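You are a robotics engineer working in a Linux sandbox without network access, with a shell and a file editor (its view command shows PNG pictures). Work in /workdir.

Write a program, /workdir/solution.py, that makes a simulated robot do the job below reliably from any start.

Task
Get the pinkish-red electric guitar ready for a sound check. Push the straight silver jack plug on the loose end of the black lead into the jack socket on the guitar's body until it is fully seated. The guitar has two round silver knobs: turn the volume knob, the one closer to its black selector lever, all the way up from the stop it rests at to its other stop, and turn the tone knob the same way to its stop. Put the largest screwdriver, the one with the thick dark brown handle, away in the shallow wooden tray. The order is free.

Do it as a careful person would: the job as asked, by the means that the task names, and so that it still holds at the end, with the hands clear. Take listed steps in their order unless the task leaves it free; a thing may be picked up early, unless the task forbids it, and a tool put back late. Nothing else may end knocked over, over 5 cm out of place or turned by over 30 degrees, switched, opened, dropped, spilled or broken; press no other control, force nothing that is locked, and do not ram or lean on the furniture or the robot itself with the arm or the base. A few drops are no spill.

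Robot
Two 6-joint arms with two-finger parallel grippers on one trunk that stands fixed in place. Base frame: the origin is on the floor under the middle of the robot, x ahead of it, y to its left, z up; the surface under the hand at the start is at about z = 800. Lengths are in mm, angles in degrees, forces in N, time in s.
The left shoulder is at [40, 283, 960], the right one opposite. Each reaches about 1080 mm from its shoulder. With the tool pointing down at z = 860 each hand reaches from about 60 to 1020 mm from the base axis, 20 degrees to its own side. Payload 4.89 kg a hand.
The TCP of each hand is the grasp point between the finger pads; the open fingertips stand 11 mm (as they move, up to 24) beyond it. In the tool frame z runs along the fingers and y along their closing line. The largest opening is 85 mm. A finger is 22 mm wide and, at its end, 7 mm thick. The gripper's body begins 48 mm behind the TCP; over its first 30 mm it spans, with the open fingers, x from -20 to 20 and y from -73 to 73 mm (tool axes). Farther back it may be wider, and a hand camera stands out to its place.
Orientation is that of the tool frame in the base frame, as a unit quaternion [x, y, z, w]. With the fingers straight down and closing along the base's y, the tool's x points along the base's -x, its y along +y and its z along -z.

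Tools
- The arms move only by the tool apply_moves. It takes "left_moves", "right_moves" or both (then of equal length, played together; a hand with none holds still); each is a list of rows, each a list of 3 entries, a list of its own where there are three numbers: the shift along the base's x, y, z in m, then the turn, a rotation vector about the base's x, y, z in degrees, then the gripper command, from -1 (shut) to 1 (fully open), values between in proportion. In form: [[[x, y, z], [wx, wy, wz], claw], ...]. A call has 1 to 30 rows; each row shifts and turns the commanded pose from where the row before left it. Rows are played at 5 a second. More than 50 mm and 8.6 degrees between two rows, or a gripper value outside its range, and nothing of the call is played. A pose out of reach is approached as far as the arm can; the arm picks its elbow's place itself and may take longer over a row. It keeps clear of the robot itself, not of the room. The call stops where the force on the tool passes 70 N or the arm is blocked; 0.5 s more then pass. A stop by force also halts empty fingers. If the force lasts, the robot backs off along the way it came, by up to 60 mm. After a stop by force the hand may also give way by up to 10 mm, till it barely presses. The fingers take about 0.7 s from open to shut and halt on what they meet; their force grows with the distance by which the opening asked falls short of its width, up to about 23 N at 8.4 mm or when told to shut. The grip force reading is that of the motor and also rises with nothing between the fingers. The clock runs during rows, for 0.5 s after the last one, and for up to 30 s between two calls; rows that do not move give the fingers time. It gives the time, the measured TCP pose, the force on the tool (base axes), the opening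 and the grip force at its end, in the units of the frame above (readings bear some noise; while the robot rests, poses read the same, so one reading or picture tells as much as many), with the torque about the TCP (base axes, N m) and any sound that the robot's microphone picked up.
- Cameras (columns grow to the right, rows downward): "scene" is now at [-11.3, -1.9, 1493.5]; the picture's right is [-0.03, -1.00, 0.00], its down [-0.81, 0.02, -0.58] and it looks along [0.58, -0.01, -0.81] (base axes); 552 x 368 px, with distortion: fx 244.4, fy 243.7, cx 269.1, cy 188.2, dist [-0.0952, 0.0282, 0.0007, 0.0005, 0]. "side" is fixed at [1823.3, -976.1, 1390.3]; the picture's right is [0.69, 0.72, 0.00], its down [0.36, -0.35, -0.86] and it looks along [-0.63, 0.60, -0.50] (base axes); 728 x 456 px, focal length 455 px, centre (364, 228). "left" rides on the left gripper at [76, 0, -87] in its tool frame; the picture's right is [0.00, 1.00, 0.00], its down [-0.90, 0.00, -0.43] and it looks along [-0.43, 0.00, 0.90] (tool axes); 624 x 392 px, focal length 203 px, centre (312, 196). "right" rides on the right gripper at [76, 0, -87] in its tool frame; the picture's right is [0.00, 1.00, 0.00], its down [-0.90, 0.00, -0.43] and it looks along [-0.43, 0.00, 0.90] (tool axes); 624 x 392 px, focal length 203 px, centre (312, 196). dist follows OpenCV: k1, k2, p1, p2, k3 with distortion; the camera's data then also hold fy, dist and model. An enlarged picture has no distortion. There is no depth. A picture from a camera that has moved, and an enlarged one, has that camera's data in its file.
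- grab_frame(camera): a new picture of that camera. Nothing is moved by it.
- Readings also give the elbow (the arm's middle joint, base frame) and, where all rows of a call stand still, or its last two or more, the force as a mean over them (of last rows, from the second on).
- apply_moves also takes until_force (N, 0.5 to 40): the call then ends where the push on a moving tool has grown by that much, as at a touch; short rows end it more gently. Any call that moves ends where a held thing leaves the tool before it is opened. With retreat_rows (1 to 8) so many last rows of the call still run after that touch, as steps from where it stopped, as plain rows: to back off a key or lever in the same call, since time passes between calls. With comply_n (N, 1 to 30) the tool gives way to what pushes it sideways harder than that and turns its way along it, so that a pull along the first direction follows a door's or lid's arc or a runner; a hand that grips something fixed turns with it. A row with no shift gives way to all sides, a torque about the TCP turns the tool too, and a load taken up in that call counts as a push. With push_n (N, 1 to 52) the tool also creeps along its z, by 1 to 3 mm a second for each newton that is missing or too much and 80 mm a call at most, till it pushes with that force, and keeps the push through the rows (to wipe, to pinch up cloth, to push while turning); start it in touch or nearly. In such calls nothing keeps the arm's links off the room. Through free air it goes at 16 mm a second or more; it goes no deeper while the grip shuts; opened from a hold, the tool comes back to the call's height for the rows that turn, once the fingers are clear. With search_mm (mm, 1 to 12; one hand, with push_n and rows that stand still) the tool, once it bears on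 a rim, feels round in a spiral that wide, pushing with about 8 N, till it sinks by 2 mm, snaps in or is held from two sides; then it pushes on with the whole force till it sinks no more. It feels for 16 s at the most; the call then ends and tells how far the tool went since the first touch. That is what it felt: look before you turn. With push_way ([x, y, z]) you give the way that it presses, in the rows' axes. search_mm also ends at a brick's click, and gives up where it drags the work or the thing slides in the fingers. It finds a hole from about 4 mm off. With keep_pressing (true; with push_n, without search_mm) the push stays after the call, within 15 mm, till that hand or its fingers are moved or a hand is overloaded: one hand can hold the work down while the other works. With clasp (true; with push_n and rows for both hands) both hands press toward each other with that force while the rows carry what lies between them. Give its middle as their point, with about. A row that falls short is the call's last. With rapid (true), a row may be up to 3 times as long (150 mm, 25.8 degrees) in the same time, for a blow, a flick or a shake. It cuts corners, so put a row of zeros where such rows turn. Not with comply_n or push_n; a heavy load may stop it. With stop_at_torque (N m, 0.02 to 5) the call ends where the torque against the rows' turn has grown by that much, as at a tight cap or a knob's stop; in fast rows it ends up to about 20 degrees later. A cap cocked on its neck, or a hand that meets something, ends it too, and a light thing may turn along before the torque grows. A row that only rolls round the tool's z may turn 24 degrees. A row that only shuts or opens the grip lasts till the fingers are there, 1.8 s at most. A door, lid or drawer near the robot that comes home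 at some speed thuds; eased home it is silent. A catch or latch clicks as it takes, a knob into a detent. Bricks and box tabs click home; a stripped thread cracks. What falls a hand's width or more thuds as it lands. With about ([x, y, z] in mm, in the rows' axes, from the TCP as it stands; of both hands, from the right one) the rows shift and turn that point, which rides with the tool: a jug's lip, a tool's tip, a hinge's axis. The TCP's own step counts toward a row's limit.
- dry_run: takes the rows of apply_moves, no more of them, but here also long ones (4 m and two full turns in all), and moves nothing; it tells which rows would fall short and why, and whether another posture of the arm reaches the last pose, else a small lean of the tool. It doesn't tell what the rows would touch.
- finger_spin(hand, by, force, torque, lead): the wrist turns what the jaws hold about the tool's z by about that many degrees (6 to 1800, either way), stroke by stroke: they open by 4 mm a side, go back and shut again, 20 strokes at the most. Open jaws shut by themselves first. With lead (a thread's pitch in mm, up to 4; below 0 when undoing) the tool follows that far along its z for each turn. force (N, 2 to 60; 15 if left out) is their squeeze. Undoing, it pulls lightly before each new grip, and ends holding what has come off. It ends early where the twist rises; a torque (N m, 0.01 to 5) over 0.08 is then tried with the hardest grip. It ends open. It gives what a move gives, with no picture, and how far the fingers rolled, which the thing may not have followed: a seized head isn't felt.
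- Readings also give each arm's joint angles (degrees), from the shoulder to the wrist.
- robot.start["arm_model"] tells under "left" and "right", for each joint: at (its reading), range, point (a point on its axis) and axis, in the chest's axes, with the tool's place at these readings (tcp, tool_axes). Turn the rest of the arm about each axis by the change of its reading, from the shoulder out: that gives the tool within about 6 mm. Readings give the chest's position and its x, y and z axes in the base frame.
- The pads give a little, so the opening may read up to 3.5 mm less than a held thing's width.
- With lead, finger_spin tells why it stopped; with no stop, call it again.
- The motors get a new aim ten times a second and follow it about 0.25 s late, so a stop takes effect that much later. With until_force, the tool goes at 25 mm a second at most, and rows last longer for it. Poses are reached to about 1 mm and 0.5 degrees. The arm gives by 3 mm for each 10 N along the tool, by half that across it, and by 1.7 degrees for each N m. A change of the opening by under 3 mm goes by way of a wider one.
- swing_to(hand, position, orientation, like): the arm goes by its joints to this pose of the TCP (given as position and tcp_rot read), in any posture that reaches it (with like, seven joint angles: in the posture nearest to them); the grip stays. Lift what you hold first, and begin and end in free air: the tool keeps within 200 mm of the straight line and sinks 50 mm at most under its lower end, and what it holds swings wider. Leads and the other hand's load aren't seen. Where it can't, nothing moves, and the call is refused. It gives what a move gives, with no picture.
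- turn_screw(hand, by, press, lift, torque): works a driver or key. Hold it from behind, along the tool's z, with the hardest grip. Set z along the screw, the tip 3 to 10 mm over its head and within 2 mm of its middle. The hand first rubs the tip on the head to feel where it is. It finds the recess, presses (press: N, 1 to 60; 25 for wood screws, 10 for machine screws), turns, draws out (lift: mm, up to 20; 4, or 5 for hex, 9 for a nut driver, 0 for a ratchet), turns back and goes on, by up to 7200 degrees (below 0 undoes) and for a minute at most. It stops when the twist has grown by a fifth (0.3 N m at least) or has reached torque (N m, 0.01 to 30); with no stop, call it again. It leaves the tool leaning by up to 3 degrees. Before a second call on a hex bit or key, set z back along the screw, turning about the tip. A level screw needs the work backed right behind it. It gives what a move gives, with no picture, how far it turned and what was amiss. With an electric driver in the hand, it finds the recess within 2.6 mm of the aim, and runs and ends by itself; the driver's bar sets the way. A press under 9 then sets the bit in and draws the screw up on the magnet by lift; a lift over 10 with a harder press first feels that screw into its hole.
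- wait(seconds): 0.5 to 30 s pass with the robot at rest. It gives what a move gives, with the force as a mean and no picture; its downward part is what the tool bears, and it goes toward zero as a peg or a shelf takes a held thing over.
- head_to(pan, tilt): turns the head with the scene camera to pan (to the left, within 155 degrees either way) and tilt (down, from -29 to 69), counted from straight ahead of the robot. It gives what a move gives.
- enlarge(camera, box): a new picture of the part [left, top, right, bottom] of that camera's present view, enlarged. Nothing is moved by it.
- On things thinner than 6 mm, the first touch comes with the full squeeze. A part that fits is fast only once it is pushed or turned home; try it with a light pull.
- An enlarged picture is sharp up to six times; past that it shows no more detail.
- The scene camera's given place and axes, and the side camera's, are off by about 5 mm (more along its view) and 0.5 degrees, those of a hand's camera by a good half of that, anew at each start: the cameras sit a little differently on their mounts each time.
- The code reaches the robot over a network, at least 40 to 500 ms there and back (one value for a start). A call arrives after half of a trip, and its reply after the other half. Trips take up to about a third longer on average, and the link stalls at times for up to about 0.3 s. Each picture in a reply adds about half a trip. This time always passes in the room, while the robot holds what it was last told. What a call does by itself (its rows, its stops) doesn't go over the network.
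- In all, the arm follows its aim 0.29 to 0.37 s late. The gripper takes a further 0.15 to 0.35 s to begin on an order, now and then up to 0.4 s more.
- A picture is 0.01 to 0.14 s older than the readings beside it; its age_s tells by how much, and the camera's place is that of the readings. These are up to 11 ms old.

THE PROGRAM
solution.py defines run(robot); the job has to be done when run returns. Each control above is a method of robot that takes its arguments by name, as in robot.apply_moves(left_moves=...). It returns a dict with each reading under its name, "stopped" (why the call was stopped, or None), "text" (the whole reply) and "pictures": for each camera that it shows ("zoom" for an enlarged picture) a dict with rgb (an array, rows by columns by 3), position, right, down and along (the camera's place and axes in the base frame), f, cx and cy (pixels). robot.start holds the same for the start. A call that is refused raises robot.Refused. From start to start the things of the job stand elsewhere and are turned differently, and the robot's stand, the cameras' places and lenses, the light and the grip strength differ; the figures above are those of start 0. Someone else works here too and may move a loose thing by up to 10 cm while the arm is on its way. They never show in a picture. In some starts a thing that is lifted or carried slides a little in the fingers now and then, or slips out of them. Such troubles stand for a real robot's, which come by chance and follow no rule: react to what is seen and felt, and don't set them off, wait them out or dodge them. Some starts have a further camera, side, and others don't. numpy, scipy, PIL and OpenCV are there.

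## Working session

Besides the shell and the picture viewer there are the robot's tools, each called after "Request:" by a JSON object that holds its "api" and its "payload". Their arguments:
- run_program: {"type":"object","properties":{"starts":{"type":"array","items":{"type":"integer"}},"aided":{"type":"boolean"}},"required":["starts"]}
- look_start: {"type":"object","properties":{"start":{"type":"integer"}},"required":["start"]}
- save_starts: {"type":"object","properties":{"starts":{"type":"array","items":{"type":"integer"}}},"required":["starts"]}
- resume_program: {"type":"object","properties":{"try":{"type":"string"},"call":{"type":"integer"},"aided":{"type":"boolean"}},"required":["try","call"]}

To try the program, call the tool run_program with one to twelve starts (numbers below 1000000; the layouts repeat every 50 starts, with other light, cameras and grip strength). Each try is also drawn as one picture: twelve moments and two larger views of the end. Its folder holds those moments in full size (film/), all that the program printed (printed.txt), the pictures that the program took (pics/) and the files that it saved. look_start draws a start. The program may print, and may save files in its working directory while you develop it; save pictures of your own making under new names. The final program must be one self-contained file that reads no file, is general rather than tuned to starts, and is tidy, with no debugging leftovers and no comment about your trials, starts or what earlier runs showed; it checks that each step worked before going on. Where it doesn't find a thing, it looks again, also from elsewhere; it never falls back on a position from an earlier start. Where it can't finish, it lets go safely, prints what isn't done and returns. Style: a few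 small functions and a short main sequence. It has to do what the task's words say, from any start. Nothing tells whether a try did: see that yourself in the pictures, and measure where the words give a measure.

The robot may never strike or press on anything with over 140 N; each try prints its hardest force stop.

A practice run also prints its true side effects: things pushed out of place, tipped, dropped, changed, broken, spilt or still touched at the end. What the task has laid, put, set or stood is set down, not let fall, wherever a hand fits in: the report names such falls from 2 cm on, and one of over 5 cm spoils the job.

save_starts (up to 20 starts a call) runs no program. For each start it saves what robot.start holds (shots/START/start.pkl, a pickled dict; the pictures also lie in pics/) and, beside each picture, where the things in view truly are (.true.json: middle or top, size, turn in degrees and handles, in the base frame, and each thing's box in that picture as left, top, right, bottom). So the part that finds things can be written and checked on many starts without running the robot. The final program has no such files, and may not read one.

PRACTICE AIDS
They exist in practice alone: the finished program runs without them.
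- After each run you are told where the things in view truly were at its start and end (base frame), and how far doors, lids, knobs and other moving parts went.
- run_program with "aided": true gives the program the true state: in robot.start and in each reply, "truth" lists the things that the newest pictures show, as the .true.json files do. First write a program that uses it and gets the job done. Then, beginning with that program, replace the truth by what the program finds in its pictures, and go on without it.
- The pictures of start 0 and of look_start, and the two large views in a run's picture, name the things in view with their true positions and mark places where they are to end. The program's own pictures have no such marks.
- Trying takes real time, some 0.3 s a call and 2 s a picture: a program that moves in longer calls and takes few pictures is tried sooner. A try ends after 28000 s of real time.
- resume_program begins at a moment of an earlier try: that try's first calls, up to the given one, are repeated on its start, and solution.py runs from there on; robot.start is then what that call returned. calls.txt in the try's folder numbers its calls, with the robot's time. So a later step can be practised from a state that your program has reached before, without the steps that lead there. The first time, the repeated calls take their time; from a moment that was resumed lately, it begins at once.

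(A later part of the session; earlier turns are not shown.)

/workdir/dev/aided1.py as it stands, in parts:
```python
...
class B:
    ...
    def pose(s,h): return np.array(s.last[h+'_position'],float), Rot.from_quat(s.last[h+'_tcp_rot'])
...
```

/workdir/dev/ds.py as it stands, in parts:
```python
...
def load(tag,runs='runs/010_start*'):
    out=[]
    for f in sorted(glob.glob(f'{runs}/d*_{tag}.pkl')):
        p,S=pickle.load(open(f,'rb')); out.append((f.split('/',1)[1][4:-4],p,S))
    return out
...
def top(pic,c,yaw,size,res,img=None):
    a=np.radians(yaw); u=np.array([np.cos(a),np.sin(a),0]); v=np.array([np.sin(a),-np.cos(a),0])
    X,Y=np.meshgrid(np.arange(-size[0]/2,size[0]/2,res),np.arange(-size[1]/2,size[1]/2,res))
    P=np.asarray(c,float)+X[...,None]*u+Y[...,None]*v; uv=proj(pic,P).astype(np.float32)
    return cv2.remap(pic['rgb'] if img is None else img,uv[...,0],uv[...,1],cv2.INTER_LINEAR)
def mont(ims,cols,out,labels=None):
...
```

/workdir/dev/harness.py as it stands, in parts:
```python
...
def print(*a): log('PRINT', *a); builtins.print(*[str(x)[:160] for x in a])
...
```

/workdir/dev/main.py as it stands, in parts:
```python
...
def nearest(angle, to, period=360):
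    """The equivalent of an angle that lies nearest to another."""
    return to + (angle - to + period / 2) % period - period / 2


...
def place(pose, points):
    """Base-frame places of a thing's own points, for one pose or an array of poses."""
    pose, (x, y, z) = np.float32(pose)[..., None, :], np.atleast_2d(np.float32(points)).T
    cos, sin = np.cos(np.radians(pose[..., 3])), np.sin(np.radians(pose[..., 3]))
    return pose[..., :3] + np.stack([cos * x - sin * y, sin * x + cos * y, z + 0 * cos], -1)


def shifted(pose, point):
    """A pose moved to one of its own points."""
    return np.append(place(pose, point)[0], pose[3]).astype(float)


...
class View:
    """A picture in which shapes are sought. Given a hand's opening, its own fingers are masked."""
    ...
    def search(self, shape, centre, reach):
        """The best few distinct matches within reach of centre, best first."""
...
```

```bash
cd /workdir; sed -n 400,660p dev/main.py; cat dev/harness.py; cat dev/x2.py
```

```text
# ---------------------------------------------------------------- the screwdriver

CARRY = BENCH + 100
OVERLOOK = (40, 0, 0)   # from the berth: where the hand's camera sees the inside of all four walls of the tray


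def pick_screwdriver(hand, pose):
    yaw = hand.yaw_for(pose)
    hand.opening = 47
    hand.move(pose[:3] + 50 * UP, yaw, 0, within=1.5)
    still_there(hand, SCREWDRIVER, pose)
    if hand.lower(BENCH + 28, 4, step=5):
        hand.move(hand.position() + 2 * UP)
    if not 28 < hand.grip(0) < 38:
        raise Trouble('the fingers did not close on the handle')
    hand.way_back = [(hand.position() + 72 * UP, yaw, 0)]
    hand.move(*hand.way_back[0], step=15)
    still_held(hand, SCREWDRIVER)


def carry(hand, pose):
    """Take the held screwdriver to above a pose."""
    goal = np.append(pose[:2], max(CARRY, hand.position()[2] - 30))
    hand.move(goal, hand.yaw_for(pose), 0, step=25, within=2)
    still_held(hand, SCREWDRIVER)


def set_down(hand):
    hand.lower(BENCH + 15, 4, step=5)
    still_held(hand, SCREWDRIVER)
    if hand.position()[2] > BENCH + 50:
        raise Trouble('the screwdriver did not come to lie flat')
    hand.grip(47)
    hand.rise(BENCH + 200)


def clearing(view, hand, heading):
    """A pose for the screwdriver on bare cloth that both hands reach."""
    wish = np.array([500, 100 * hand.sign, BENCH, heading])
    changes = np.array([(x, y, 0, turn) for x, y, _ in grid(range(-100, 101, 20), range(-140, 141, 20))
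                        for turn in range(-90, 91, 15)])
    bare = view.mean('cloth', place(wish + changes, grid(range(-110, 196, 15), range(-60, 61, 15))))
    return wish + changes[np.argmax(bare - 1e-4 * np.linalg.norm(changes, axis=1))]


def berth(hand, tray):
    """Where the screwdriver lies in the middle of the tray, its blade away from the arm."""
    return shifted(np.append(tray[:3], hand.yaw_for(tray, period=180)), np.negative(MIDDLE))


def lies_in(screwdriver, tray):
    ends = place(screwdriver, [BUTT, BLADE]) - tray[:3]
    return np.all(np.abs(place([0, 0, 0, -tray[3]], ends))[:, :2] < [131, 91])


def stow_screwdriver(rig):
    rig.survey()
    tray = next(rig.sightings(TRAY), None)
    if tray is None:
        raise Trouble('the tray cannot be found')
    hand, screwdriver = rig.find(SCREWDRIVER)
    pick_screwdriver(hand, screwdriver)
    if np.linalg.norm((screwdriver - tray)[:2]) > 250 or hand.distance(tray) > hand.REACH:
        stop = clearing(rig.views[1][1], hand, screwdriver[3])
        carry(hand, stop)
        hand.way_back = [(hand.position(), *hand.angles())]
        if hand.distance(tray) > hand.REACH:
            set_down(hand)
            hand.park()
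            hand = rig.nearest_hand(tray)
            pick_screwdriver(hand, home_in(hand, SCREWDRIVER, stop + [0, 0, 17, 0]))
    for _ in range(2):
        carry(hand, shifted(berth(hand, tray), OVERLOOK))
        tray = hand.look().find(TRAY, tray)
    carry(hand, berth(hand, tray))
    set_down(hand)
    hand.move(hand.position() + place([0, 0, 0, hand.angles()[0]], OVERLOOK)[0])
    view = hand.look()
    if not lies_in(view.find(SCREWDRIVER, berth(hand, tray) + [0, 0, 21, 0]), view.find(TRAY, tray)):
        raise Trouble('the screwdriver does not lie within the tray')


# ---------------------------------------------------------------- the knobs

CLOCKWISE, LONG_STROKE, SHORT_STROKE = -1, 160, 30


def controls_view(hand, controls, yaw):
    hand.opening = hand.OPEN
    hand.move(controls[:3] + 80 * UP, yaw, 0)
    view = hand.look(zoom=True)
    return view, view.find(CONTROLS, controls, 30)


def measure_controls(rig, hand=None):
    """The mean of two opposite views is free of the error in the camera's mounting."""
    hand, controls = rig.find(CONTROLS, hand, heights=(160,))
    first, second = (controls_view(hand, controls, hand.yaw_for(controls, 0, 180, offset))[1] for offset in (-90, 90))
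    if np.linalg.norm((second - first)[:2]) > 14 or abs(nearest(second[3] - first[3], 0)) > 5:
        raise Trouble('two views of the controls disagree')
    second[3] = nearest(second[3], first[3])
    return hand, (first + second) / 2


def read_pointer(hand, controls, knob, yaw):
    view, seen = controls_view(hand, controls, yaw)
    if np.linalg.norm((seen - controls)[:2]) > 7:
        raise Trouble('the guitar has been moved')
    return view.pointer(seen, knob)


def stroke(hand, centre, yaw, turn):
    """Turn a knob, held so lightly that the pads slide once it is at its stop."""
    hand.opening = 30
    hand.move(centre[:3] + 35 * UP, yaw, 0, within=1.5)
    if hand.lower(centre[2] + 17, 4, step=3):
        raise Trouble('the fingers did not get round the knob')
    hand.move(centre[:3] + 17 * UP, yaw, 0, within=1.2)
    if not 17 < hand.grip(14.5) < 21:
        raise Trouble('the fingers did not close on the knob')
    hand.steer(centre[:3] + 17 * UP, yaw + turn, 0)
    hand.grip(24)
    hand.rise(centre[2] + 45)


def turn_to_stop(hand, controls, knob, way, turn=LONG_STROKE):
    """Turn a knob until its pointer no longer follows; gives where that then points."""
    yaw = hand.yaw_for(controls, 0, 180, -85 * way)
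    pointer = read_pointer(hand, controls, knob, yaw)
    for _ in range(12):
        stroke(hand, shifted(controls, knob), yaw, way * turn)
        before, pointer = pointer, read_pointer(hand, controls, knob, yaw)
        went = nearest(way * (pointer - before), 80)
        if abs(went) < 7:
            return pointer
        if went < turn - 8:
            turn = SHORT_STROKE
    raise Trouble('a knob does not come to a stop')


def turn_knobs(rig):
    rig.survey()
    hand, controls = measure_controls(rig)
    if rig.volume_rest is None:
        rig.volume_rest = read_pointer(hand, controls, VOLUME, hand.angles()[0])
    if abs(nearest(turn_to_stop(hand, controls, VOLUME, rig.knob_way) - rig.volume_rest, 0)) < 20:
        rig.knob_way *= -1
        raise Trouble('the volume knob does not leave its stop that way')
    turn_to_stop(hand, controls, TONE, rig.knob_way)
    # The fingers sweep close past the neighbouring knob, so make sure of the first one again.
    turn_to_stop(hand, controls, VOLUME, rig.knob_way, SHORT_STROKE)


# ---------------------------------------------------------------- the plug

PITCH = 45
PINCH = np.array([-6.4, 0, 18.6])   # where the barrel sits between the fingers, in the tool frame
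BOOT = (-9.2, 0, 76)                # from the socket: the TCP when holding the standing plug by its rubber boot
SEATED = 64                         # that TCP's height over the socket is less than this once the plug is home
# Aims round the socket. The lead's pull leans the tip back towards the hand, so they lie mostly ahead.
AIMS = [(0.7, 0), (3.2, 0), (-1.8, 0), (5.7, 0), (1.5, 2.4), (1.5, -2.4), (8.2, 0)]


def pinch_at(point, yaw, pitch):
    return point[:3] - attitude(yaw, pitch).apply(PINCH)


def pick_plug(hand, plug):
    """Pinch the barrel at a slant, so that the opposite slant stands the plug upright."""
    yaw = hand.yaw_for(plug, 180)
    grasp = pinch_at(plug, yaw, PITCH)
    hand.opening = 30
    hand.move(grasp + 60 * UP, yaw, PITCH)
    hand.move(grasp + 22 * UP, yaw, PITCH, within=1.5)
    still_there(hand, PLUG, plug)
    hand.lower(BENCH + 15, 3)
    if not 11.5 < hand.grip(0) < 14.5:
        raise Trouble('the fingers did not close on the barrel')
    hand.way_back = [(hand.position() + 60 * UP, yaw, PITCH), (hand.position() + 190 * UP, yaw, 0)]
    for position, yaw, pitch in hand.way_back:
        hand.move(position, yaw, pitch, step=18)
        still_held(hand, PLUG)


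def probe(hand, aim, yaw):
    """Lower the plug gently onto a point; true if its tip sinks in there."""
    touch = pinch_at(aim + TIP_LENGTH * UP, yaw, -PITCH)
    hand.move(touch + 8 * UP, yaw, -PITCH, step=20, within=1.2)
    still_held(hand, PLUG)
    for force, least_depth in ((5, 7), (8, 12)):
        bears = hand.steer(touch - 31 * UP, yaw, -PITCH, step=1.5, until_force=force, comply_n=1.5)
        if not bears or touch[2] - hand.position()[2] < least_depth:
            hand.rise(touch[2] + 10, step=8)
            return False
    return True


def enter_socket(hand, socket):
    yaw = socket[3]
    hand.move(pinch_at(socket[:3] + 160 * UP, yaw, -PITCH), yaw, -PITCH, step=20)
    still_held(hand, PLUG)
    if not any(probe(hand, place(socket, (*aim, 0))[0], yaw) for aim in AIMS):
        raise Trouble('the plug does not find the socket')
    hand.way_back = []


def push_home(hand, socket):
    """Take the standing plug by its boot and push it down; true if it went home."""
    hand.grip(21)
    hand.move(place(socket, BOOT)[0], socket[3], -PITCH, step=10, within=1.5)
    if not 6.5 < hand.grip(0) < 11.5:
        return False
    for force in (26, 32, 38):
        bears = hand.lower(socket[2] + 40, force, step=3)
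        deep = hand.position()[2] < socket[2] + SEATED and hand.read('gripper_width') < 12
        if 'snap' in hand.reply['text'] or (bears and deep):
            return True
    return False


def leave_plug(hand, socket):
    """Draw back level before rising, as the lead hangs over the fingers."""
    hand.grip(25)
    hand.move(place(np.append(hand.position(), socket[3]), (-60, 0, 0))[0], step=15)


def plug_in(rig):
    rig.survey()
    hand, plug = rig.find(PLUG, turn=180, heights=(160,))
    socket = shifted(measure_controls(rig, hand)[1], SOCKET)
    socket[3] = hand.yaw_for(socket, 30)
    pick_plug(hand, home_in(hand, PLUG, plug, turn=180))
    enter_socket(hand, socket)
    seated = push_home(hand, socket)
    leave_plug(hand, socket)
    if not seated:
        raise Trouble('the plug did not go fully home')


# ---------------------------------------------------------------- the job

STEPS = {'putting the screwdriver away': stow_screwdriver, 'turning the knobs up': turn_knobs,
         'plugging the lead in': plug_in, 'clearing the hands': Rig.park}


def attempt(name, rig):
    """Try a step until it has worked; each try begins by letting go and looking afresh."""
    for _ in range(10):
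        try:
            STEPS[name](rig)
            return True
        except (Trouble, rig.robot.Refused) as trouble:
            print(f'While {name}: {trouble}')
    return False


def run(robot):
    rig = Rig(robot)
    undone = [name for name in STEPS if not attempt(name, rig)]
    print('Not done: ' + ', '.join(undone) if undone else 'Ready for the sound check.')


# ======== development harness
import builtins, pickle, time, traceback, inspect
_LOG = open('log.txt', 'w')
def log(*a): builtins.print(*a, file=_LOG, flush=True)
def print(*a): log('PRINT', *a); builtins.print(*[str(x)[:160] for x in a])
STATE = {}
def _brief():
    s = ''
    for k, v in (('straight jack plug', 'plug'), ('large screwdriver', 'sd'), ('parts tray', 'tray')):
        if k in STATE and 'centre' in STATE[k]: t = STATE[k]; s += f" {v}:{[int(c) for c in t['centre']]}/{t['yaw']:.0f}/{t['tilt']}"
    for k in ('volume', 'tone'):
        if f'guitar {k} knob' in STATE: s += f" {k[0]}{STATE[f'guitar {k} knob']['now']:.0f}"
    return s.replace(', ', ',')
class Spy:
    def __init__(s, robot):
        s.r = robot; s.Refused = robot.Refused; s.start = robot.start; s.n = 0; s.last = ''; s.upd(robot.start)
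    def upd(s, r):
        for t in r.get('truth', []): STATE[t['name']] = t
    def __getattr__(s, name):
        def call(**kw):
            r = getattr(s.r, name)(**kw); s.n += 1; s.upd(r)
            who = [f.function for f in inspect.stack(0)[1:] if f.function not in ('call', 'play', 'steer', '<genexpr>', '<listcomp>')][:2]
            if name == 'apply_moves':
                h = 'left' if 'left_moves' in kw else 'right'; b = _brief()
                extra = [l[:90] for l in r['text'].split('\n') if not l.startswith(('left', 'right', 'clock', 'chest', 'head'))]
                log(s.n, h[0], '<'.join(who), f"t{r['clock']:.0f}", str(r[h + '_position']).replace(' ', ''), 'F' + str(r[h + '_contact_force']).replace(' ', ''), f"Mz{r[h + '_torque'][2]}", f"w{r[h + '_gripper_width']}/{r[h + '_finger_force']}", b if b != s.last else '', *extra)
                s.last = b
            for k, p in r.get('pictures', {}).items():
                if SAVE: pickle.dump((p, dict(STATE)), open(f'd{s.n:03d}_{who[1] if who[0] == "look" else who[0]}.pkl', 'wb'))
            return r
        return call
SAVE = True
_search = View.search
def _s(self, shape, centre, reach):
    t = time.time(); m = _search(self, shape, centre, reach)
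    if m and (m[0].score > 0.4 or reach < 200): log('   search', shape.name[4:12], reach, ' '.join(f'{x.score:.2f}{np.round(x.pose, 1).tolist()}'.replace(' ', '') for x in m[:2]), f'{time.time() - t:.1f}s')
    return m
View.search = _s
_pointer = View.pointer
def _p(self, *k):
    a = _pointer(self, *k); log('   pointer', a); return a
View.pointer = _p
_run = run
def run(robot):
    try: _run(Spy(robot))
    except Exception: log(traceback.format_exc()); raise

DROPS = [0.5, 0.75, 1.0, 0.88]
_enter = enter_socket
def enter_socket(hand, socket):
    if not DROPS: return _enter(hand, socket)
    k = DROPS.pop(0); goal = pinch_at(socket[:3] + 160 * UP, socket[3], -PITCH); y0, p0 = hand.angles()
    hand.move(hand.position() * (1 - k) + goal * k, y0 + (socket[3] - y0) * k, -PITCH * k, step=20)
    hand.grip(30); hand.grip(0); hand.look()
    t = STATE['straight jack plug']; raise Trouble(f"TEST DROP {k} {t['centre']} {t['yaw']} {t['tilt']}")
def run(robot):
    attempt('plugging the lead in', Rig(robot))
```

```bash
cd /workdir; cp dev/main.py dev/main_v1.py; cat dev/ed.py; ls runs | tail -8; grep -n "search\|PRINT" runs/017_start23/log.txt | cut -c1-220 | head -70
```

```text
class Ed:
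    def __init__(s,f='dev/main.py'): s.f=f; s.s=open(f).read()
    def rep(s,a,b,cnt=1):
        assert s.s.count(a)==cnt,(a,s.s.count(a)); s.s=s.s.replace(a,b)
    def between(s,a,b,new):
        i=s.s.index(a); j=s.s.index(b,i); s.s=s.s[:i]+new+s.s[j:]
    def save(s): open(s.f,'w').write(s.s)
016_start25
016_start26
016_start27
016_start28
016_start29
016_start30
017_start23
017_start24
5:   search jack plu 260 0.62[663.2,-406.7,806.5,178.4] 0.46[633.2,-407.6,806.5,1.4] 5.4s
6:   search jack plu 260 0.71[664.3,-404.2,806.5,178.5] 0.49[634.1,-404.7,806.5,1.2] 1.0s
9:   search jack plu 120 0.84[661.3,-400.9,806.5,179.2] 0.44[656.2,-400.7,806.5,-1.6] 0.8s
10:   search knobs an 260 0.67[770.4,-85.6,859.0,330.9] 0.55[798.8,-101.9,859.0,148.9] 1.9s
13:   search knobs an 120 0.75[770.0,-84.4,859.0,330.9] 0.57[798.3,-100.7,859.0,149.2] 1.3s
15:   search knobs an 30 1.00[771.3,-84.2,859.0,330.7] 0.75[800.3,-100.9,859.0,149.6] 1.3s
17:   search knobs an 30 0.94[768.3,-81.0,859.0,330.7] 0.70[797.0,-97.1,859.0,149.9] 1.3s
21:   search jack plu 120 0.80[661.1,-400.4,806.5,179.2] 0.44[656.6,-400.2,806.5,-1.5] 1.0s
23:   search jack plu 120 0.89[662.4,-400.6,806.5,179.3] 0.56[653.1,-400.6,806.5,178.9] 0.7s
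26:   search jack plu 12 0.93[659.8,-400.8,806.5,179.6] 0.32[659.5,-400.8,806.5,0.2] 0.4s
34:PRINT While plugging the lead in: TEST DROP 0.5 [704.0, -207.0, 807.0] -105.0 90
38:   search jack plu 260 0.51[724.7,-218.9,806.5,164.1] 0.29[410.4,-600.9,806.5,82.0] 4.0s
39:   search jack plu 260 0.49[705.8,-212.8,806.5,163.7] 0.41[697.4,-209.8,806.5,343.4] 1.8s
40:   search jack plu 260 0.69[725.8,-216.3,806.5,164.9] 0.46[924.5,-389.6,806.5,76.2] 1.1s
41:   search jack plu 260 0.61[721.7,-213.7,806.5,165.6] 0.41[700.9,-208.4,806.5,345.1] 1.1s
44:   search jack plu 120 0.80[711.8,-210.7,806.5,164.1] 0.41[706.8,-209.5,806.5,344.7] 0.4s
45:   search knobs an 260 0.67[770.2,-85.4,859.0,330.8] 0.55[798.7,-101.7,859.0,149.0] 1.8s
48:   search knobs an 120 0.76[770.0,-84.4,859.0,330.6] 0.56[798.8,-100.8,859.0,149.2] 1.8s
50:   search knobs an 30 1.01[771.2,-84.1,859.0,330.7] 0.76[800.2,-100.6,859.0,149.6] 1.3s
52:   search knobs an 30 0.94[768.7,-81.1,859.0,330.9] 0.73[797.1,-97.1,859.0,326.6] 1.5s
56:   search jack plu 120 0.77[714.2,-211.6,806.5,165.7] 0.43[707.7,-209.2,806.5,344.0] 0.5s
58:   search jack plu 120 0.86[719.5,-212.3,806.5,163.5] 0.44[693.4,-204.2,806.5,341.7] 0.7s
61:   search jack plu 12 0.89[711.4,-209.9,806.5,165.2] 0.46[688.7,-204.3,806.5,343.6] 0.4s
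65:PRINT While plugging the lead in: the jack plug has slipped out
70:   search jack plu 260 0.53[715.3,-216.8,806.5,165.6] 0.28[406.1,-595.9,806.5,81.6] 4.3s
71:   search jack plu 260 0.48[703.4,-211.5,806.5,166.7] 0.35[707.5,-212.2,806.5,345.4] 1.8s
72:   search jack plu 260 0.65[723.7,-215.2,806.5,167.6] 0.44[712.4,-212.5,806.5,346.8] 1.2s
73:   search jack plu 260 0.57[719.7,-212.2,806.5,168.0] 0.32[1106.6,-120.1,806.5,277.7] 1.1s
76:   search jack plu 120 0.81[709.9,-209.1,806.5,166.8] 0.39[706.6,-208.6,806.5,345.9] 0.8s
77:   search knobs an 260 0.68[770.2,-85.4,859.0,330.7] 0.55[799.2,-101.7,859.0,149.5] 1.8s
80:   search knobs an 120 0.76[769.8,-84.1,859.0,331.1] 0.56[798.0,-100.2,859.0,149.1] 1.7s
82:   search knobs an 30 1.01[771.5,-84.0,859.0,330.6] 0.75[800.4,-100.6,859.0,149.6] 1.4s
84:   search knobs an 30 0.94[768.5,-81.2,859.0,330.7] 0.69[797.3,-97.2,859.0,150.6] 1.4s
88:   search jack plu 120 0.77[710.3,-209.8,806.5,166.7] 0.44[705.8,-208.7,806.5,346.4] 0.5s
90:   search jack plu 120 0.84[711.1,-209.7,806.5,166.4] 0.84[711.1,-209.7,806.5,166.4] 0.7s
93:   search jack plu 12 0.89[709.3,-209.2,806.5,166.9] 0.43[680.7,-203.8,806.5,346.6] 0.8s
101:PRINT While plugging the lead in: TEST DROP 0.75 [722.0, -97.0, 850.0] -109.0 93
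105:   search jack plu 260 0.50[907.6,-374.2,806.5,26.1] 0.33[967.5,-321.7,806.5,23.7] 1.1s
106:   search jack plu 260 0.50[785.9,-109.9,806.5,160.9] 0.35[780.1,-108.1,806.5,338.8] 1.2s
109:   search jack plu 120 0.74[727.8,-99.4,851.2,160.9] 0.73[734.3,-104.1,806.5,160.8] 1.2s
110:   search knobs an 260 0.42[736.0,-107.2,859.0,314.5] 0.39[733.2,-105.3,859.0,46.5] 2.5s
111:   search knobs an 260 0.65[770.3,-85.5,859.0,330.8] 0.55[798.8,-101.7,859.0,150.1] 1.7s
113:   search knobs an 120 0.76[769.7,-84.0,859.0,330.6] 0.54[798.5,-100.7,859.0,149.3] 1.6s
115:   search knobs an 30 0.98[771.5,-84.2,859.0,330.9] 0.71[800.5,-100.9,859.0,149.5] 1.5s
117:   search knobs an 30 0.93[768.6,-81.3,859.0,330.7] 0.68[797.2,-97.3,859.0,150.5] 1.5s
121:   search jack plu 120 0.60[747.5,-106.1,806.5,160.1] 0.37[734.4,-102.0,806.5,337.9] 1.2s
123:   search jack plu 120 0.75[735.3,-102.7,845.3,160.5] 0.69[728.3,-99.9,855.1,160.0] 1.1s
127:   search jack plu 12 0.71[728.0,-99.3,843.1,160.7] 0.30[717.6,-95.8,806.5,340.3] 0.4s
140:PRINT While plugging the lead in: TEST DROP 1.0 [766.0, -34.0, 850.0] -123.0 91
144:   search jack plu 260 0.70[831.9,-46.5,806.5,146.4] 0.42[827.0,-43.3,806.5,327.8] 0.9s
147:   search jack plu 120 0.76[775.3,-48.4,806.5,146.8] 0.39[909.3,-5.7,806.5,141.9] 1.3s
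148:   search knobs an 260 0.66[770.0,-85.4,859.0,330.6] 0.52[797.7,-100.6,859.0,151.2] 1.9s
151:   search knobs an 120 0.72[770.1,-83.9,859.0,331.5] 0.52[796.8,-99.6,859.0,152.0] 1.4s
153:   search knobs an 30 0.98[771.2,-84.2,859.0,330.7] 0.69[800.2,-100.8,859.0,149.7] 1.2s
155:   search knobs an 30 0.86[768.7,-81.3,859.0,330.7] 0.72[797.1,-97.4,859.0,322.2] 1.5s
157:   search jack plu 120 0.73[788.8,-49.0,806.5,147.7] 0.39[780.9,-44.0,806.5,327.2] 0.9s
159:   search jack plu 120 0.77[782.1,-44.9,836.9,146.3] 0.73[760.4,-30.4,806.5,146.1] 1.1s
166:PRINT While plugging the lead in: the right hand cannot reach [789. -50. 915.]
173:PRINT While plugging the lead in: the right hand cannot reach [783. -51. 950.]
177:   search jack plu 260 0.77[831.5,-46.5,806.5,146.7] 0.41[827.3,-43.5,806.5,327.7] 1.1s
180:   search jack plu 120 0.73[775.4,-48.0,806.5,146.6] 0.36[766.0,-42.7,806.5,327.1] 1.1s
181:   search knobs an 260 0.65[769.8,-85.6,859.0,330.3] 0.52[797.5,-100.7,859.0,151.5] 1.7s
184:   search knobs an 120 0.73[770.1,-84.4,859.0,330.7] 0.53[796.9,-100.5,859.0,150.2] 1.5s
186:   search knobs an 30 0.97[771.3,-84.0,859.0,330.6] 0.69[800.3,-100.6,859.0,149.8] 1.4s
188:   search knobs an 30 0.85[768.5,-81.3,859.0,330.6] 0.72[797.0,-97.3,859.0,323.1] 1.4s
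190:   search jack plu 120 0.77[791.3,-49.5,806.5,146.3] 0.72[789.6,-48.3,806.5,146.4] 0.7s
192:   search jack plu 120 0.77[759.7,-30.5,806.5,146.6] 0.74[782.5,-45.5,834.9,146.5] 0.7s
195:PRINT While plugging the lead in: stopped in row 2 (right hand): the force on the tool passed its limit at 70 N (the readings are from after the stop); the commanded pose is now the measured one
202:PRINT While plugging the lead in: the right hand cannot reach [766. -36. 950.]
208:   search jack plu 260 0.70[831.6,-46.7,806.5,146.4] 0.43[826.6,-43.2,806.5,327.6] 0.7s
```

```bash
cd /workdir; sed -n 54,66p runs/017_start23/log.txt | cut -c1-250; ls runs/017_start23/*.pkl | head -60 | xargs -n1 basename | tr '\n' ' '; cat dev/pm.py; cat dev/ds.py | head -40
```

```text
70 r move<travel t196 [712.1,-212.0,966.9] F[-0.9,0.8,0.3] Mz-0.02 w85.1/0.0  plug:[704,-207,807]/-105/90 sd:[920,-318,817]/24/13 v0 t150
71 r move<travel t197 [711.8,-211.0,967.0] F[-0.1,0.4,0.3] Mz-0.03 w85.1/0.0 
   search jack plu 120 0.77[714.2,-211.6,806.5,165.7] 0.43[707.7,-209.2,806.5,344.0] 0.5s
73 r move<travel t199 [712.8,-212.1,886.8] F[-0.4,-0.3,-0.2] Mz0.02 w85.1/0.0 
   search jack plu 120 0.86[719.5,-212.3,806.5,163.5] 0.44[693.4,-204.2,806.5,341.7] 0.7s
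75 r move<pick_plug t203 [729.5,-215.8,883.3] F[-0.3,-1.4,-0.2] Mz0.03 w30.0/0.0 
76 r move<pick_plug t204 [728.2,-214.8,846.0] F[-0.9,-0.7,-1.0] Mz-0.01 w30.0/0.0 
   search jack plu 12 0.89[711.4,-209.9,806.5,165.2] 0.46[688.7,-204.3,806.5,343.6] 0.4s
78 r lower<pick_plug t208 [727.6,-214.1,824.3] F[0.0,0.0,1.4] Mz0.01 w30.0/0.0  stopped in row 8 (right hand): the force on the tool changed by as much as was asked; the 
79 r grip<pick_plug t209 [727.7,-214.3,824.8] F[0.4,-1.3,1.4] Mz0.03 w12.7/42.4  plug:[704,-207,806]/-106/90 sd:[920,-318,817]/24/13 v0 t150
80 r move<pick_plug t211 [727.2,-214.6,884.3] F[-0.5,-0.4,-0.4] Mz-0.03 w0.1/31.4  plug:[701,-207,807]/-103/90 sd:[920,-318,817]/24/13 v0 t150
PRINT While plugging the lead in: the jack plug has slipped out
81 r grip<let_go t213 [727.4,-214.4,884.3] F[0.7,0.7,-0.3] Mz0.02 w12.0/0.2 
d006_head_view.pkl d008_head_view.pkl d010_head_view.pkl d012_head_view.pkl d014_head_view.pkl d016_head_view.pkl d019_home_in.pkl d022_home_in.pkl d024_controls_view.pkl d026_controls_view.pkl d030_home_in.pkl d032_home_in.pkl d035_still_there.pkl d043_enter_socket.pkl d048_head_view.pkl d050_head_view.pkl d052_head_view.pkl d054_head_view.pkl d056_head_view.pkl d058_head_view.pkl d061_home_in.pkl d064_home_in.pkl d066_controls_view.pkl d068_controls_view.pkl d072_home_in.pkl d074_home_in.pkl d077_still_there.pkl d086_head_view.pkl d088_head_view.pkl d090_head_view.pkl d092_head_view.pkl d094_head_view.pkl d096_head_view.pkl d099_home_in.pkl d102_home_in.pkl d104_controls_view.pkl d106_controls_view.pkl d110_home_in.pkl d112_home_in.pkl d115_still_there.pkl d123_enter_socket.pkl d128_head_view.pkl d130_head_view.pkl d132_head_view.pkl d134_head_view.pkl d136_head_view.pkl d138_head_view.pkl d141_home_in.pkl d143_home_in.pkl d145_controls_view.pkl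 d147_controls_view.pkl d151_home_in.pkl d153_home_in.pkl d157_still_there.pkl d170_enter_socket.pkl d175_head_view.pkl d177_head_view.pkl d179_head_view.pkl d181_head_view.pkl d183_head_view.pkl import sys,pickle,cv2,numpy as np
out=sys.argv[1]; cols=int(sys.argv[2]); sc=float(sys.argv[3]); ims=[]
for f in sys.argv[4:]:
    o=pickle.load(open(f,'rb')); p=o[0] if isinstance(o,tuple) else o
    im=cv2.resize(p['rgb'][...,::-1],None,fx=sc,fy=sc,interpolation=cv2.INTER_AREA if sc<1 else cv2.INTER_CUBIC).copy()
    cv2.putText(im,'/'.join(f.split('/')[-2:])[4:-4],(3,12),0,0.4,(0,255,255),1); ims.append(im)
H=max(i.shape[0] for i in ims); W=max(i.shape[1] for i in ims)
rows=(len(ims)+cols-1)//cols; M=np.zeros((rows*H,cols*W,3),np.uint8)
for k,i in enumerate(ims): M[k//cols*H:k//cols*H+i.shape[0],k%cols*W:k%cols*W+i.shape[1]]=i
cv2.imwrite(out,M)
import glob,pickle,numpy as np,cv2
def load(tag,runs='runs/010_start*'):
    out=[]
    for f in sorted(glob.glob(f'{runs}/d*_{tag}.pkl')):
        p,S=pickle.load(open(f,'rb')); out.append((f.split('/',1)[1][4:-4],p,S))
    return out
def proj(pic,P):
    d=np.asarray(P,float)-pic['position']; z=d@pic['along']
    return np.stack([pic['cx']+pic['f']*(d@pic['right'])/z, pic['cy']+pic['f']*(d@pic['down'])/z],-1)
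def top(pic,c,yaw,size,res,img=None):
    a=np.radians(yaw); u=np.array([np.cos(a),np.sin(a),0]); v=np.array([np.sin(a),-np.cos(a),0])
    X,Y=np.meshgrid(np.arange(-size[0]/2,size[0]/2,res),np.arange(-size[1]/2,size[1]/2,res))
    P=np.asarray(c,float)+X[...,None]*u+Y[...,None]*v; uv=proj(pic,P).astype(np.float32)
    return cv2.remap(pic['rgb'] if img is None else img,uv[...,0],uv[...,1],cv2.INTER_LINEAR)
def mont(ims,cols,out,labels=None):
    H=max(i.shape[0] for i in ims); W=max(i.shape[1] for i in ims); rows=(len(ims)+cols-1)//cols; M=np.zeros((rows*H,cols*W,3),np.uint8)
    for k,i in enumerate(ims):
        if i.ndim==2: i=np.repeat(i[...,None],3,2)
        if i.dtype!=np.uint8: i=np.clip(i*255,0,255).astype(np.uint8)
        i=i.copy()
        if labels: cv2.putText(i,labels[k],(2,10),0,0.35,(255,255,0),1)
        M[k//cols*H:k//cols*H+i.shape[0],k%cols*W:k%cols*W+i.shape[1]]=i
    cv2.imwrite(out,M[...,::-1])
```

```bash
cd /workdir; cat > dev/t10.py <<'E'
import sys; sys.path.insert(0,'dev')
import pickle,numpy as np,cv2
from ds import *
import main as M
ims=[];lab=[]
for f in ['017_start23/d032_home_in','017_start23/d074_home_in','017_start23/d153_home_in','017_start23/d151_home_in']:
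    p,S=pickle.load(open(f'runs/{f}.pkl','rb')); t=S['straight jack plug']; print(t)
    v=M.View(p,85); c=np.array(t['centre'],float); yaw=t['yaw']-90
    for img in (None,v.maps['silver'],v.maps['black']):
        ims.append(top(p,c,yaw,(150,60),0.35,img)); lab.append(f)
mont(ims,3,'/tmp/a.png',lab)
E
python3 dev/t10.py
```

```text
{'name': 'straight jack plug', 'centre': [652.0, -400.0, 806.0], 'size': [13.0, 13.0, 84.0], 'yaw': -90.0, 'tilt': 90, 'foot_top_z': [800.0, 813.0]}
{'name': 'straight jack plug', 'centre': [704.0, -207.0, 807.0], 'size': [13.0, 13.0, 84.0], 'yaw': -105.0, 'tilt': 90, 'foot_top_z': [799.0, 814.0]}
{'name': 'straight jack plug', 'centre': [722.0, -97.0, 850.0], 'size': [13.0, 13.0, 84.0], 'yaw': -109.0, 'tilt': 93, 'foot_top_z': [842.0, 859.0]}
{'name': 'straight jack plug', 'centre': [722.0, -97.0, 850.0], 'size': [13.0, 13.0, 84.0], 'yaw': -109.0, 'tilt': 93, 'foot_top_z': [842.0, 859.0]}
```

View /tmp/a.png

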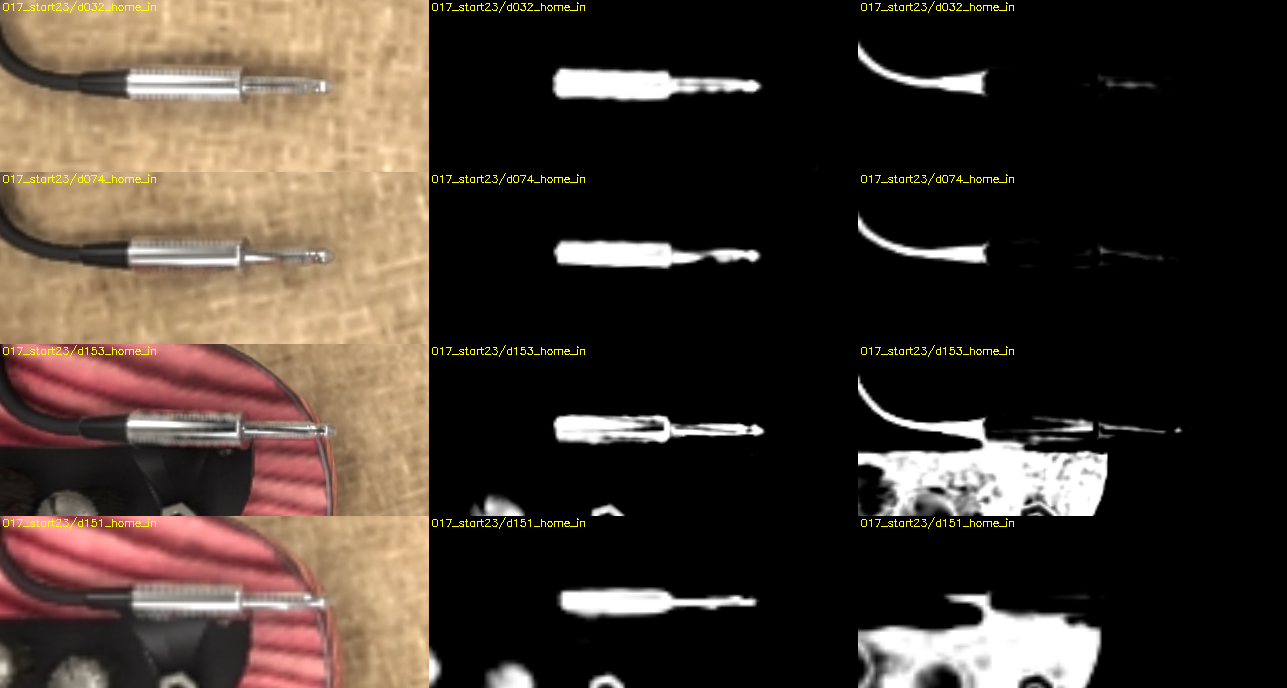

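```bash
cd /workdir; cat > dev/t11.py <<'E'
import sys; sys.path.insert(0,'dev')
import pickle,glob,numpy as np,cv2
import main as M
from multiprocessing import Pool
def cases():
    out=[]
    for f in sorted(glob.glob('runs/01[4567]_*/d*_home_in.pkl')):
        p,S=pickle.load(open(f,'rb')); t=S.get('straight jack plug')
        if not t or abs(t['tilt']-90)>10: continue
        c=np.array(t['centre'],float); h=t['yaw']-90
        o=M.shifted(np.r_[c,h],(-9,0,0))
        d=p['position']-o[:3]
        # camera about 76 behind the tip side
        if np.hypot(*d[:2])<130 and abs(np.cos(np.radians(h)-np.arctan2(*p['right'][[1,0]])))<0.3: out.append((f,o,d[2]))
    return out
def go(a):
    f,o,h=a; p,S=pickle.load(open(f,'rb')); v=M.View(p,85)
    m=v.search(M.PLUG,np.r_[o[:2],806.5 if o[2]<815 else 806.5],60)
    if not m: return f,h,None
    e=M.place([0,0,0,-o[3]],m[0].pose[:3]-o[:3])[0]
    return f,h,(m[0].score,*e,M.nearest(m[0].pose[3]-o[3],0),o[2])
if __name__=='__main__':
    C=cases(); pickle.dump(C,open('dev/plugcases.pkl','wb'))
    for f,h,r in Pool(8).map(go,C): print(f[5:-12],int(h),np.round(r,2) if r else None)
E
nproc; time python3 dev/t11.py
```

```text
2
014_start20/d157 247 [ 7.90e-01  9.00e-01  1.71e+00  5.00e-01 -4.10e-01  8.06e+02]
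014_start20/d168 248 [ 8.20e-01  7.40e-01  1.53e+00  5.00e-01 -4.50e-01  8.06e+02]
014_start20/d170 166 [ 9.10e-01 -6.30e-01  1.28e+00  5.00e-01 -2.80e-01  8.06e+02]
014_start20/d195 247 [ 8.00e-01  1.52e+00  1.68e+00 -5.00e-01 -6.20e-01  8.07e+02]
014_start20/d206 246 [ 7.80e-01  6.20e-01  1.53e+00 -5.00e-01 -3.90e-01  8.07e+02]
014_start20/d208 167 [ 9.10e-01 -8.70e-01  1.20e+00 -5.00e-01 -3.20e-01  8.07e+02]
014_start50/d144 247 [ 8.40e-01 -1.39e+00  2.36e+00  5.00e-01 -3.10e-01  8.06e+02]
014_start50/d155 248 [ 8.60e-01 -6.30e-01  2.21e+00  5.00e-01 -2.10e-01  8.06e+02]
014_start50/d157 170 [ 9.00e-01 -1.48e+00  1.45e+00  5.00e-01 -2.40e-01  8.06e+02]
014_start54/d163 249 [ 8.40e-01  3.92e+00  2.31e+00  5.00e-01 -4.00e-01  8.06e+02]
014_start54/d174 248 [ 8.80e-01  3.89e+00  2.83e+00  5.00e-01 -8.80e-01  8.06e+02]
014_start54/d176 167 [ 9.50e-01  2.30e+00  2.11e+00  5.00e-01 -3.70e-01  8.06e+02]
014_start57/d137 247 [ 7.90e-01 -1.85e+00  1.02e+00  5.00e-01 -6.10e-01  8.06e+02]
014_start57/d148 247 [ 8.10e-01 -8.70e-01  1.05e+00  5.00e-01 -8.50e-01  8.06e+02]
014_start57/d150 167 [ 9.10e-01 -1.27e+00  8.20e-01  5.00e-01 -1.39e+00  8.06e+02]
014_start59/d172 248 [ 8.20e-01  2.30e+00 -3.30e+00  5.00e-01 -6.00e-01  8.06e+02]
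014_start59/d183 247 [ 8.30e-01  1.74e+00 -2.86e+00  5.00e-01 -6.90e-01  8.06e+02]
014_start59/d185 169 [ 8.90e-01  2.00e-02 -2.86e+00  5.00e-01 -3.90e-01  8.06e+02]
014_start68/d137 248 [ 7.50e-01  1.44e+00  1.21e+00  5.00e-01 -6.70e-01  8.06e+02]
014_start68/d148 247 [ 8.00e-01  9.30e-01  1.13e+00  5.00e-01 -8.90e-01  8.06e+02]
014_start68/d150 168 [ 8.80e-01 -4.20e-01  8.40e-01  5.00e-01 -8.00e-01  8.06e+02]
015_start20/d143 248 [ 7.80e-01  1.06e+00  1.86e+00  5.00e-01 -8.20e-01  8.06e+02]
015_start20/d154 246 [ 8.00e-01  6.40e-01  1.68e+00  5.00e-01 -8.10e-01  8.06e+02]
015_start20/d156 168 [ 9.20e-01 -9.40e-01  1.40e+00  5.00e-01 -7.30e-01  8.06e+02]
015_start21/d143 248 [ 8.20e-01  3.29e+00 -4.60e-01  5.00e-01 -8.90e-01  8.06e+02]
015_start21/d154 248 [ 8.30e-01  3.42e+00 -5.60e-01  5.00e-01 -3.20e-01  8.06e+02]
015_start21/d156 166 [ 9.30e-01  1.91e+00 -4.60e-01  5.00e-01 -4.60e-01  8.06e+02]
015_start22/d150 248 [ 8.00e-01  1.26e+00  4.00e-02  5.00e-01 -6.90e-01  8.06e+02]
015_start22/d161 248 [ 8.20e-01  1.13e+00 -4.20e-01  5.00e-01  7.00e-02  8.06e+02]
015_start22/d163 168 [ 9.10e-01 -2.30e-01 -4.90e-01  5.00e-01 -2.90e-01  8.06e+02]
015_start50/d153 248 [ 8.50e-01 -4.10e-01  2.02e+00  5.00e-01 -1.66e+00  8.06e+02]
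015_start50/d164 247 [ 8.20e-01 -5.10e-01  1.92e+00  5.00e-01 -6.30e-01  8.06e+02]
015_start50/d166 167 [ 9.20e-01 -1.15e+00  1.48e+00  5.00e-01 -4.90e-01  8.06e+02]
015_start54/d240 247 [ 8.40e-01  4.08e+00  2.92e+00  5.00e-01 -6.70e-01  8.06e+02]
015_start54/d251 247 [ 8.60e-01  2.74e+00  2.13e+00  5.00e-01 -9.30e-01  8.06e+02]
015_start54/d253 168 [ 9.20e-01  2.51e+00  2.11e+00  5.00e-01 -2.20e-01  8.06e+02]
015_start59/d153 248 [ 7.50e-01  2.57e+00 -2.91e+00  5.00e-01 -1.19e+00  8.06e+02]
015_start59/d164 248 [ 7.80e-01 -1.32e+00 -2.93e+00  5.00e-01 -1.31e+00  8.06e+02]
015_start59/d166 168 [ 8.70e-01 -3.40e-01 -2.81e+00  5.00e-01 -5.10e-01  8.06e+02]
016_start23/d141 248 [ 7.30e-01 -4.50e-01  8.30e-01  5.00e-01 -9.20e-01  8.06e+02]
016_start23/d152 248 [ 8.10e-01 -5.80e-01  9.00e-01  5.00e-01 -3.00e-01  8.06e+02]
016_start23/d154 169 [ 8.80e-01 -1.53e+00  6.50e-01  5.00e-01 -5.60e-01  8.06e+02]
016_start24/d141 246 [ 8.10e-01  5.56e+00  1.16e+00  5.00e-01 -4.60e-01  8.06e+02]
016_start24/d152 246 [ 8.00e-01  5.60e+00  1.04e+00  5.00e-01 -2.10e-01  8.06e+02]
016_start24/d154 167 [8.80e-01 5.87e+00 1.08e+00 5.00e-01 1.00e-02 8.06e+02]
016_start25/d197 247 [ 8.20e-01  1.42e+00  1.30e-01  5.00e-01 -1.48e+00  8.06e+02]
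016_start25/d208 247 [ 8.30e-01  9.30e-01 -1.20e-01  5.00e-01 -9.10e-01  8.06e+02]
016_start25/d210 168 [ 9.20e-01 -1.00e-01 -1.20e-01  5.00e-01 -5.60e-01  8.06e+02]
016_start26/d160 248 [ 8.20e-01  3.31e+00 -1.28e+00  5.00e-01 -2.00e-02  8.06e+02]
016_start26/d171 247 [ 8.20e-01  3.35e+00 -1.39e+00  5.00e-01 -3.00e-01  8.06e+02]
016_start26/d173 167 [ 9.10e-01  3.05e+00 -1.25e+00  5.00e-01 -2.70e-01  8.06e+02]
016_start27/d142 247 [ 8.40e-01  2.84e+00  4.64e+00  5.00e-01 -3.30e-01  8.06e+02]
016_start27/d153 247 [ 7.30e-01  2.09e+00  4.38e+00  5.00e-01 -2.10e-01  8.06e+02]
016_start27/d155 168 [ 8.90e-01  1.88e+00  4.04e+00  5.00e-01 -5.60e-01  8.06e+02]
016_start28/d157 248 [ 7.50e-01 -6.50e-01  1.86e+00  5.00e-01 -7.80e-01  8.06e+02]
016_start28/d168 248 [ 7.80e-01 -1.37e+00  9.10e-01  5.00e-01 -7.30e-01  8.06e+02]
016_start28/d170 168 [ 8.90e-01 -2.02e+00  1.18e+00  5.00e-01 -8.60e-01  8.06e+02]
016_start29/d138 246 [ 8.00e-01  1.87e+00 -2.83e+00  5.00e-01 -3.30e-01  8.06e+02]
016_start29/d149 248 [ 7.90e-01  1.79e+00 -2.80e+00  5.00e-01 -2.70e-01  8.06e+02]
016_start29/d151 168 [ 9.00e-01  1.02e+00 -2.72e+00  5.00e-01 -5.80e-01  8.06e+02]
016_start30/d170 247 [ 7.30e-01 -2.38e+00  1.28e+00  5.00e-01 -1.65e+00  8.06e+02]
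016_start30/d181 248 [ 7.50e-01 -5.55e+00  1.14e+00  5.00e-01 -1.85e+00  8.06e+02]
016_start30/d183 168 [ 8.70e-01 -2.25e+00  1.04e+00  5.00e-01 -1.14e+00  8.06e+02]
017_start23/d019 248 [ 8.40e-01 -2.20e-01  8.50e-01  5.00e-01 -8.30e-01  8.06e+02]
017_start23/d030 247 [ 8.00e-01 -1.20e-01  4.10e-01  5.00e-01 -8.10e-01  8.06e+02]
017_start23/d032 169 [ 8.90e-01 -1.39e+00  6.00e-01  5.00e-01 -7.20e-01  8.06e+02]
017_start23/d061 247 [ 8.00e-01  4.90e-01  1.57e+00 -5.00e-01 -8.50e-01  8.07e+02]
017_start23/d072 247 [ 7.70e-01 -2.11e+00  1.83e+00 -5.00e-01  7.10e-01  8.07e+02]
017_start23/d074 167 [ 8.60e-01 -7.32e+00  1.08e+00 -5.00e-01 -1.49e+00  8.07e+02]
017_start23/d099 247 [ 8.10e-01 -1.90e-01  9.00e-02 -5.00e-01 -1.90e-01  8.07e+02]
017_start23/d110 246 [ 7.70e-01 -7.30e-01  6.60e-01 -5.00e-01 -3.10e-01  8.07e+02]
017_start23/d112 165 [ 8.40e-01 -1.49e+00  3.80e-01 -5.00e-01 -5.70e-01  8.07e+02]
017_start23/d141 205 [ 7.40e-01  2.76e+00  3.70e-01  1.21e+00 -1.30e-01  8.50e+02]
017_start23/d143 257 [ 6.10e-01  1.39e+00  2.48e+00 -5.79e+00  3.00e-02  8.50e+02]
017_start23/d151 248 [ 6.000e-01 -1.809e+01  3.100e-01 -4.350e+01 -9.200e-01  8.500e+02]
017_start23/d153 124 [ 6.90e-01  2.11e+00  6.90e-01  5.01e+00 -1.04e+00  8.50e+02]
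017_start23/d188 204 [ 7.60e-01 -6.66e+00  6.97e+00 -4.35e+01 -1.70e-01  8.50e+02]
017_start23/d191 257 [ 7.000e-01 -1.222e+01 -8.440e+00 -4.350e+01 -5.100e-01  8.500e+02]
017_start23/d197 204 [ 7.300e-01 -1.834e+01  1.200e-01 -4.350e+01  6.800e-01  8.500e+02]
017_start23/d199 123 [ 7.700e-01 -1.040e+01  3.700e-01 -1.313e+01 -7.000e-01  8.500e+02]
017_start23/d229 202 [ 7.30e-01 -6.53e+00  6.66e+00 -4.35e+01 -3.80e-01  8.50e+02]
017_start23/d232 257 [ 7.100e-01 -1.434e+01 -8.010e+00 -4.350e+01 -2.200e-01  8.500e+02]
017_start23/d238 203 [ 7.700e-01 -2.064e+01 -8.000e-01 -4.350e+01 -6.900e-01  8.500e+02]
017_start23/d240 124 [ 8.00e-01  2.13e+00  2.60e-01  5.85e+00 -5.80e-01  8.50e+02]
017_start23/d268 204 [ 7.50e-01 -6.82e+00  6.28e+00 -4.35e+01  4.00e-02  8.50e+02]
017_start23/d271 256 [ 7.200e-01 -1.133e+01 -8.050e+00 -4.350e+01 -7.100e-01  8.500e+02]
017_start23/d277 202 [ 6.900e-01 -1.932e+01 -1.500e-01 -4.350e+01  1.000e+00  8.500e+02]
017_start23/d279 124 [ 7.400e-01  1.601e+01 -9.800e-01 -4.350e+01 -1.120e+00  8.500e+02]
017_start24/d019 248 [ 7.80e-01  5.50e+00  1.23e+00  5.00e-01 -1.12e+00  8.06e+02]
017_start24/d030 246 [ 7.90e-01  5.68e+00  1.37e+00  5.00e-01 -1.23e+00  8.06e+02]
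017_start24/d032 166 [ 8.80e-01  5.61e+00  9.20e-01  5.00e-01 -6.50e-01  8.06e+02]
017_start24/d061 245 [ 7.50e-01  5.41e+00  9.80e-01 -5.00e-01 -7.70e-01  8.07e+02]
017_start24/d072 246 [ 7.70e-01  5.79e+00  8.40e-01 -5.00e-01 -9.40e-01  8.07e+02]
017_start24/d074 163 [ 8.20e-01  5.98e+00  1.14e+00 -5.00e-01 -7.40e-01  8.07e+02]
017_start24/d103 203 [ 6.70e-01 -1.71e+00  7.21e+00 -4.35e+01  1.47e+00  8.50e+02]
017_start24/d106 256 [ 5.900e-01  2.090e+00  1.830e+00 -1.047e+01 -3.000e-01  8.500e+02]
017_start24/d112 203 [ 5.90e-01  1.60e+00 -7.70e-01 -5.28e+00 -3.80e-01  8.50e+02]
017_start24/d129 203 [ 6.60e-01  4.67e+00  1.05e+00 -2.83e+00  2.40e-01  8.50e+02]
017_start24/d131 256 [ 6.20e-01 -9.36e+00  6.71e+00 -4.35e+01 -4.70e-01  8.50e+02]
017_start24/d137 242 [ 6.00e-01 -6.44e+00 -5.70e-01 -4.35e+01  4.00e-02  8.50e+02]
017_start24/d154 203 [ 7.00e-01 -1.83e+00  6.63e+00 -4.35e+01  1.69e+00  8.50e+02]
017_start24/d157 255 [ 5.70e-01 -8.80e+00  6.85e+00 -4.35e+01 -1.37e+00  8.50e+02]
017_start24/d163 203 [ 6.10e-01  1.35e+00 -3.20e-01 -5.34e+00 -8.90e-01  8.50e+02]
017_start24/d165 161 [ 5.600e-01 -6.640e+00 -1.100e-01 -1.576e+01 -1.730e+00  8.500e+02]
017_start24/d183 203 [ 6.80e-01 -8.70e-01  6.71e+00 -4.35e+01  1.27e+00  8.50e+02]
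017_start24/d186 258 [ 5.600e-01  2.000e+00  1.280e+00 -1.029e+01  2.300e-01  8.500e+02]
017_start24/d192 203 [ 6.00e-01 -5.30e+00 -8.50e-01 -1.98e+01  1.07e+00  8.50e+02]
017_start24/d194 164 [ 6.200e-01 -8.380e+00  2.800e-01 -1.831e+01  4.400e-01  8.500e+02]
017_start24/d223 204 [ 7.00e-01 -3.80e+00  6.64e+00 -4.35e+01  3.60e-01  8.50e+02]
017_start24/d226 257 [ 6.20e-01  2.20e+00  1.23e+00 -7.42e+00  2.00e-02  8.50e+02]
017_start24/d232 202 [ 5.90e-01  9.10e-01 -2.70e-01 -7.19e+00 -1.58e+00  8.50e+02]
017_start24/d249 204 [ 6.90e-01 -9.60e-01  7.04e+00 -4.35e+01  1.26e+00  8.50e+02]
017_start24/d252 255 [ 6.100e-01  1.600e+00  1.820e+00 -1.077e+01  3.900e-01  8.500e+02]
017_start24/d258 202 [ 5.700e-01 -1.442e+01 -1.780e+00 -4.350e+01 -9.600e-01  8.500e+02]
017_start24/d275 202 [ 7.10e-01 -1.78e+00  7.01e+00 -4.35e+01  1.79e+00  8.50e+02]
017_start24/d278 256 [ 5.90e-01  1.93e+00  1.57e+00 -9.49e+00  1.00e-01  8.50e+02]
017_start24/d284 204 [ 5.90e-01  1.68e+00 -5.30e-01 -6.05e+00 -1.13e+00  8.50e+02]
017_start24/d301 204 [ 6.60e-01 -1.32e+00  6.34e+00 -4.35e+01  1.77e+00  8.50e+02]
017_start24/d304 256 [ 6.200e-01  1.510e+00  1.620e+00 -1.004e+01  4.000e-02  8.500e+02]
017_start24/d310 205 [ 5.50e-01  1.53e+00 -8.90e-01 -4.86e+00  7.00e-02  8.50e+02]
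real	0m47.923s
user	1m28.090s
sys	0m3.227s
```

```bash
cd /workdir; python3 - <<'E'
import json
for t in json.load(open('shots/23/pics/000_scene.true.json')) if __import__('os').path.exists('shots/23/pics/000_scene.true.json') else []:
    print({k:t[k] for k in t if k in('name','centre','size','yaw','foot_top_z')})
E
ls shots | tr '\n' ' '; ls shots/3/pics 2>/dev/null | head
```

```text
{}
{}
0 1 10 11 12 13 14 15 16 17 18 19 2 20 21 22 23 24 25 26 27 28 29 3 30 31 32 33 34 4 5 6 7 8 9 000_left.json
000_left.png
000_left.true.json
000_right.json
000_right.png
000_right.true.json
000_scene.json
000_scene.png
000_scene.true.json
000_side.json
```

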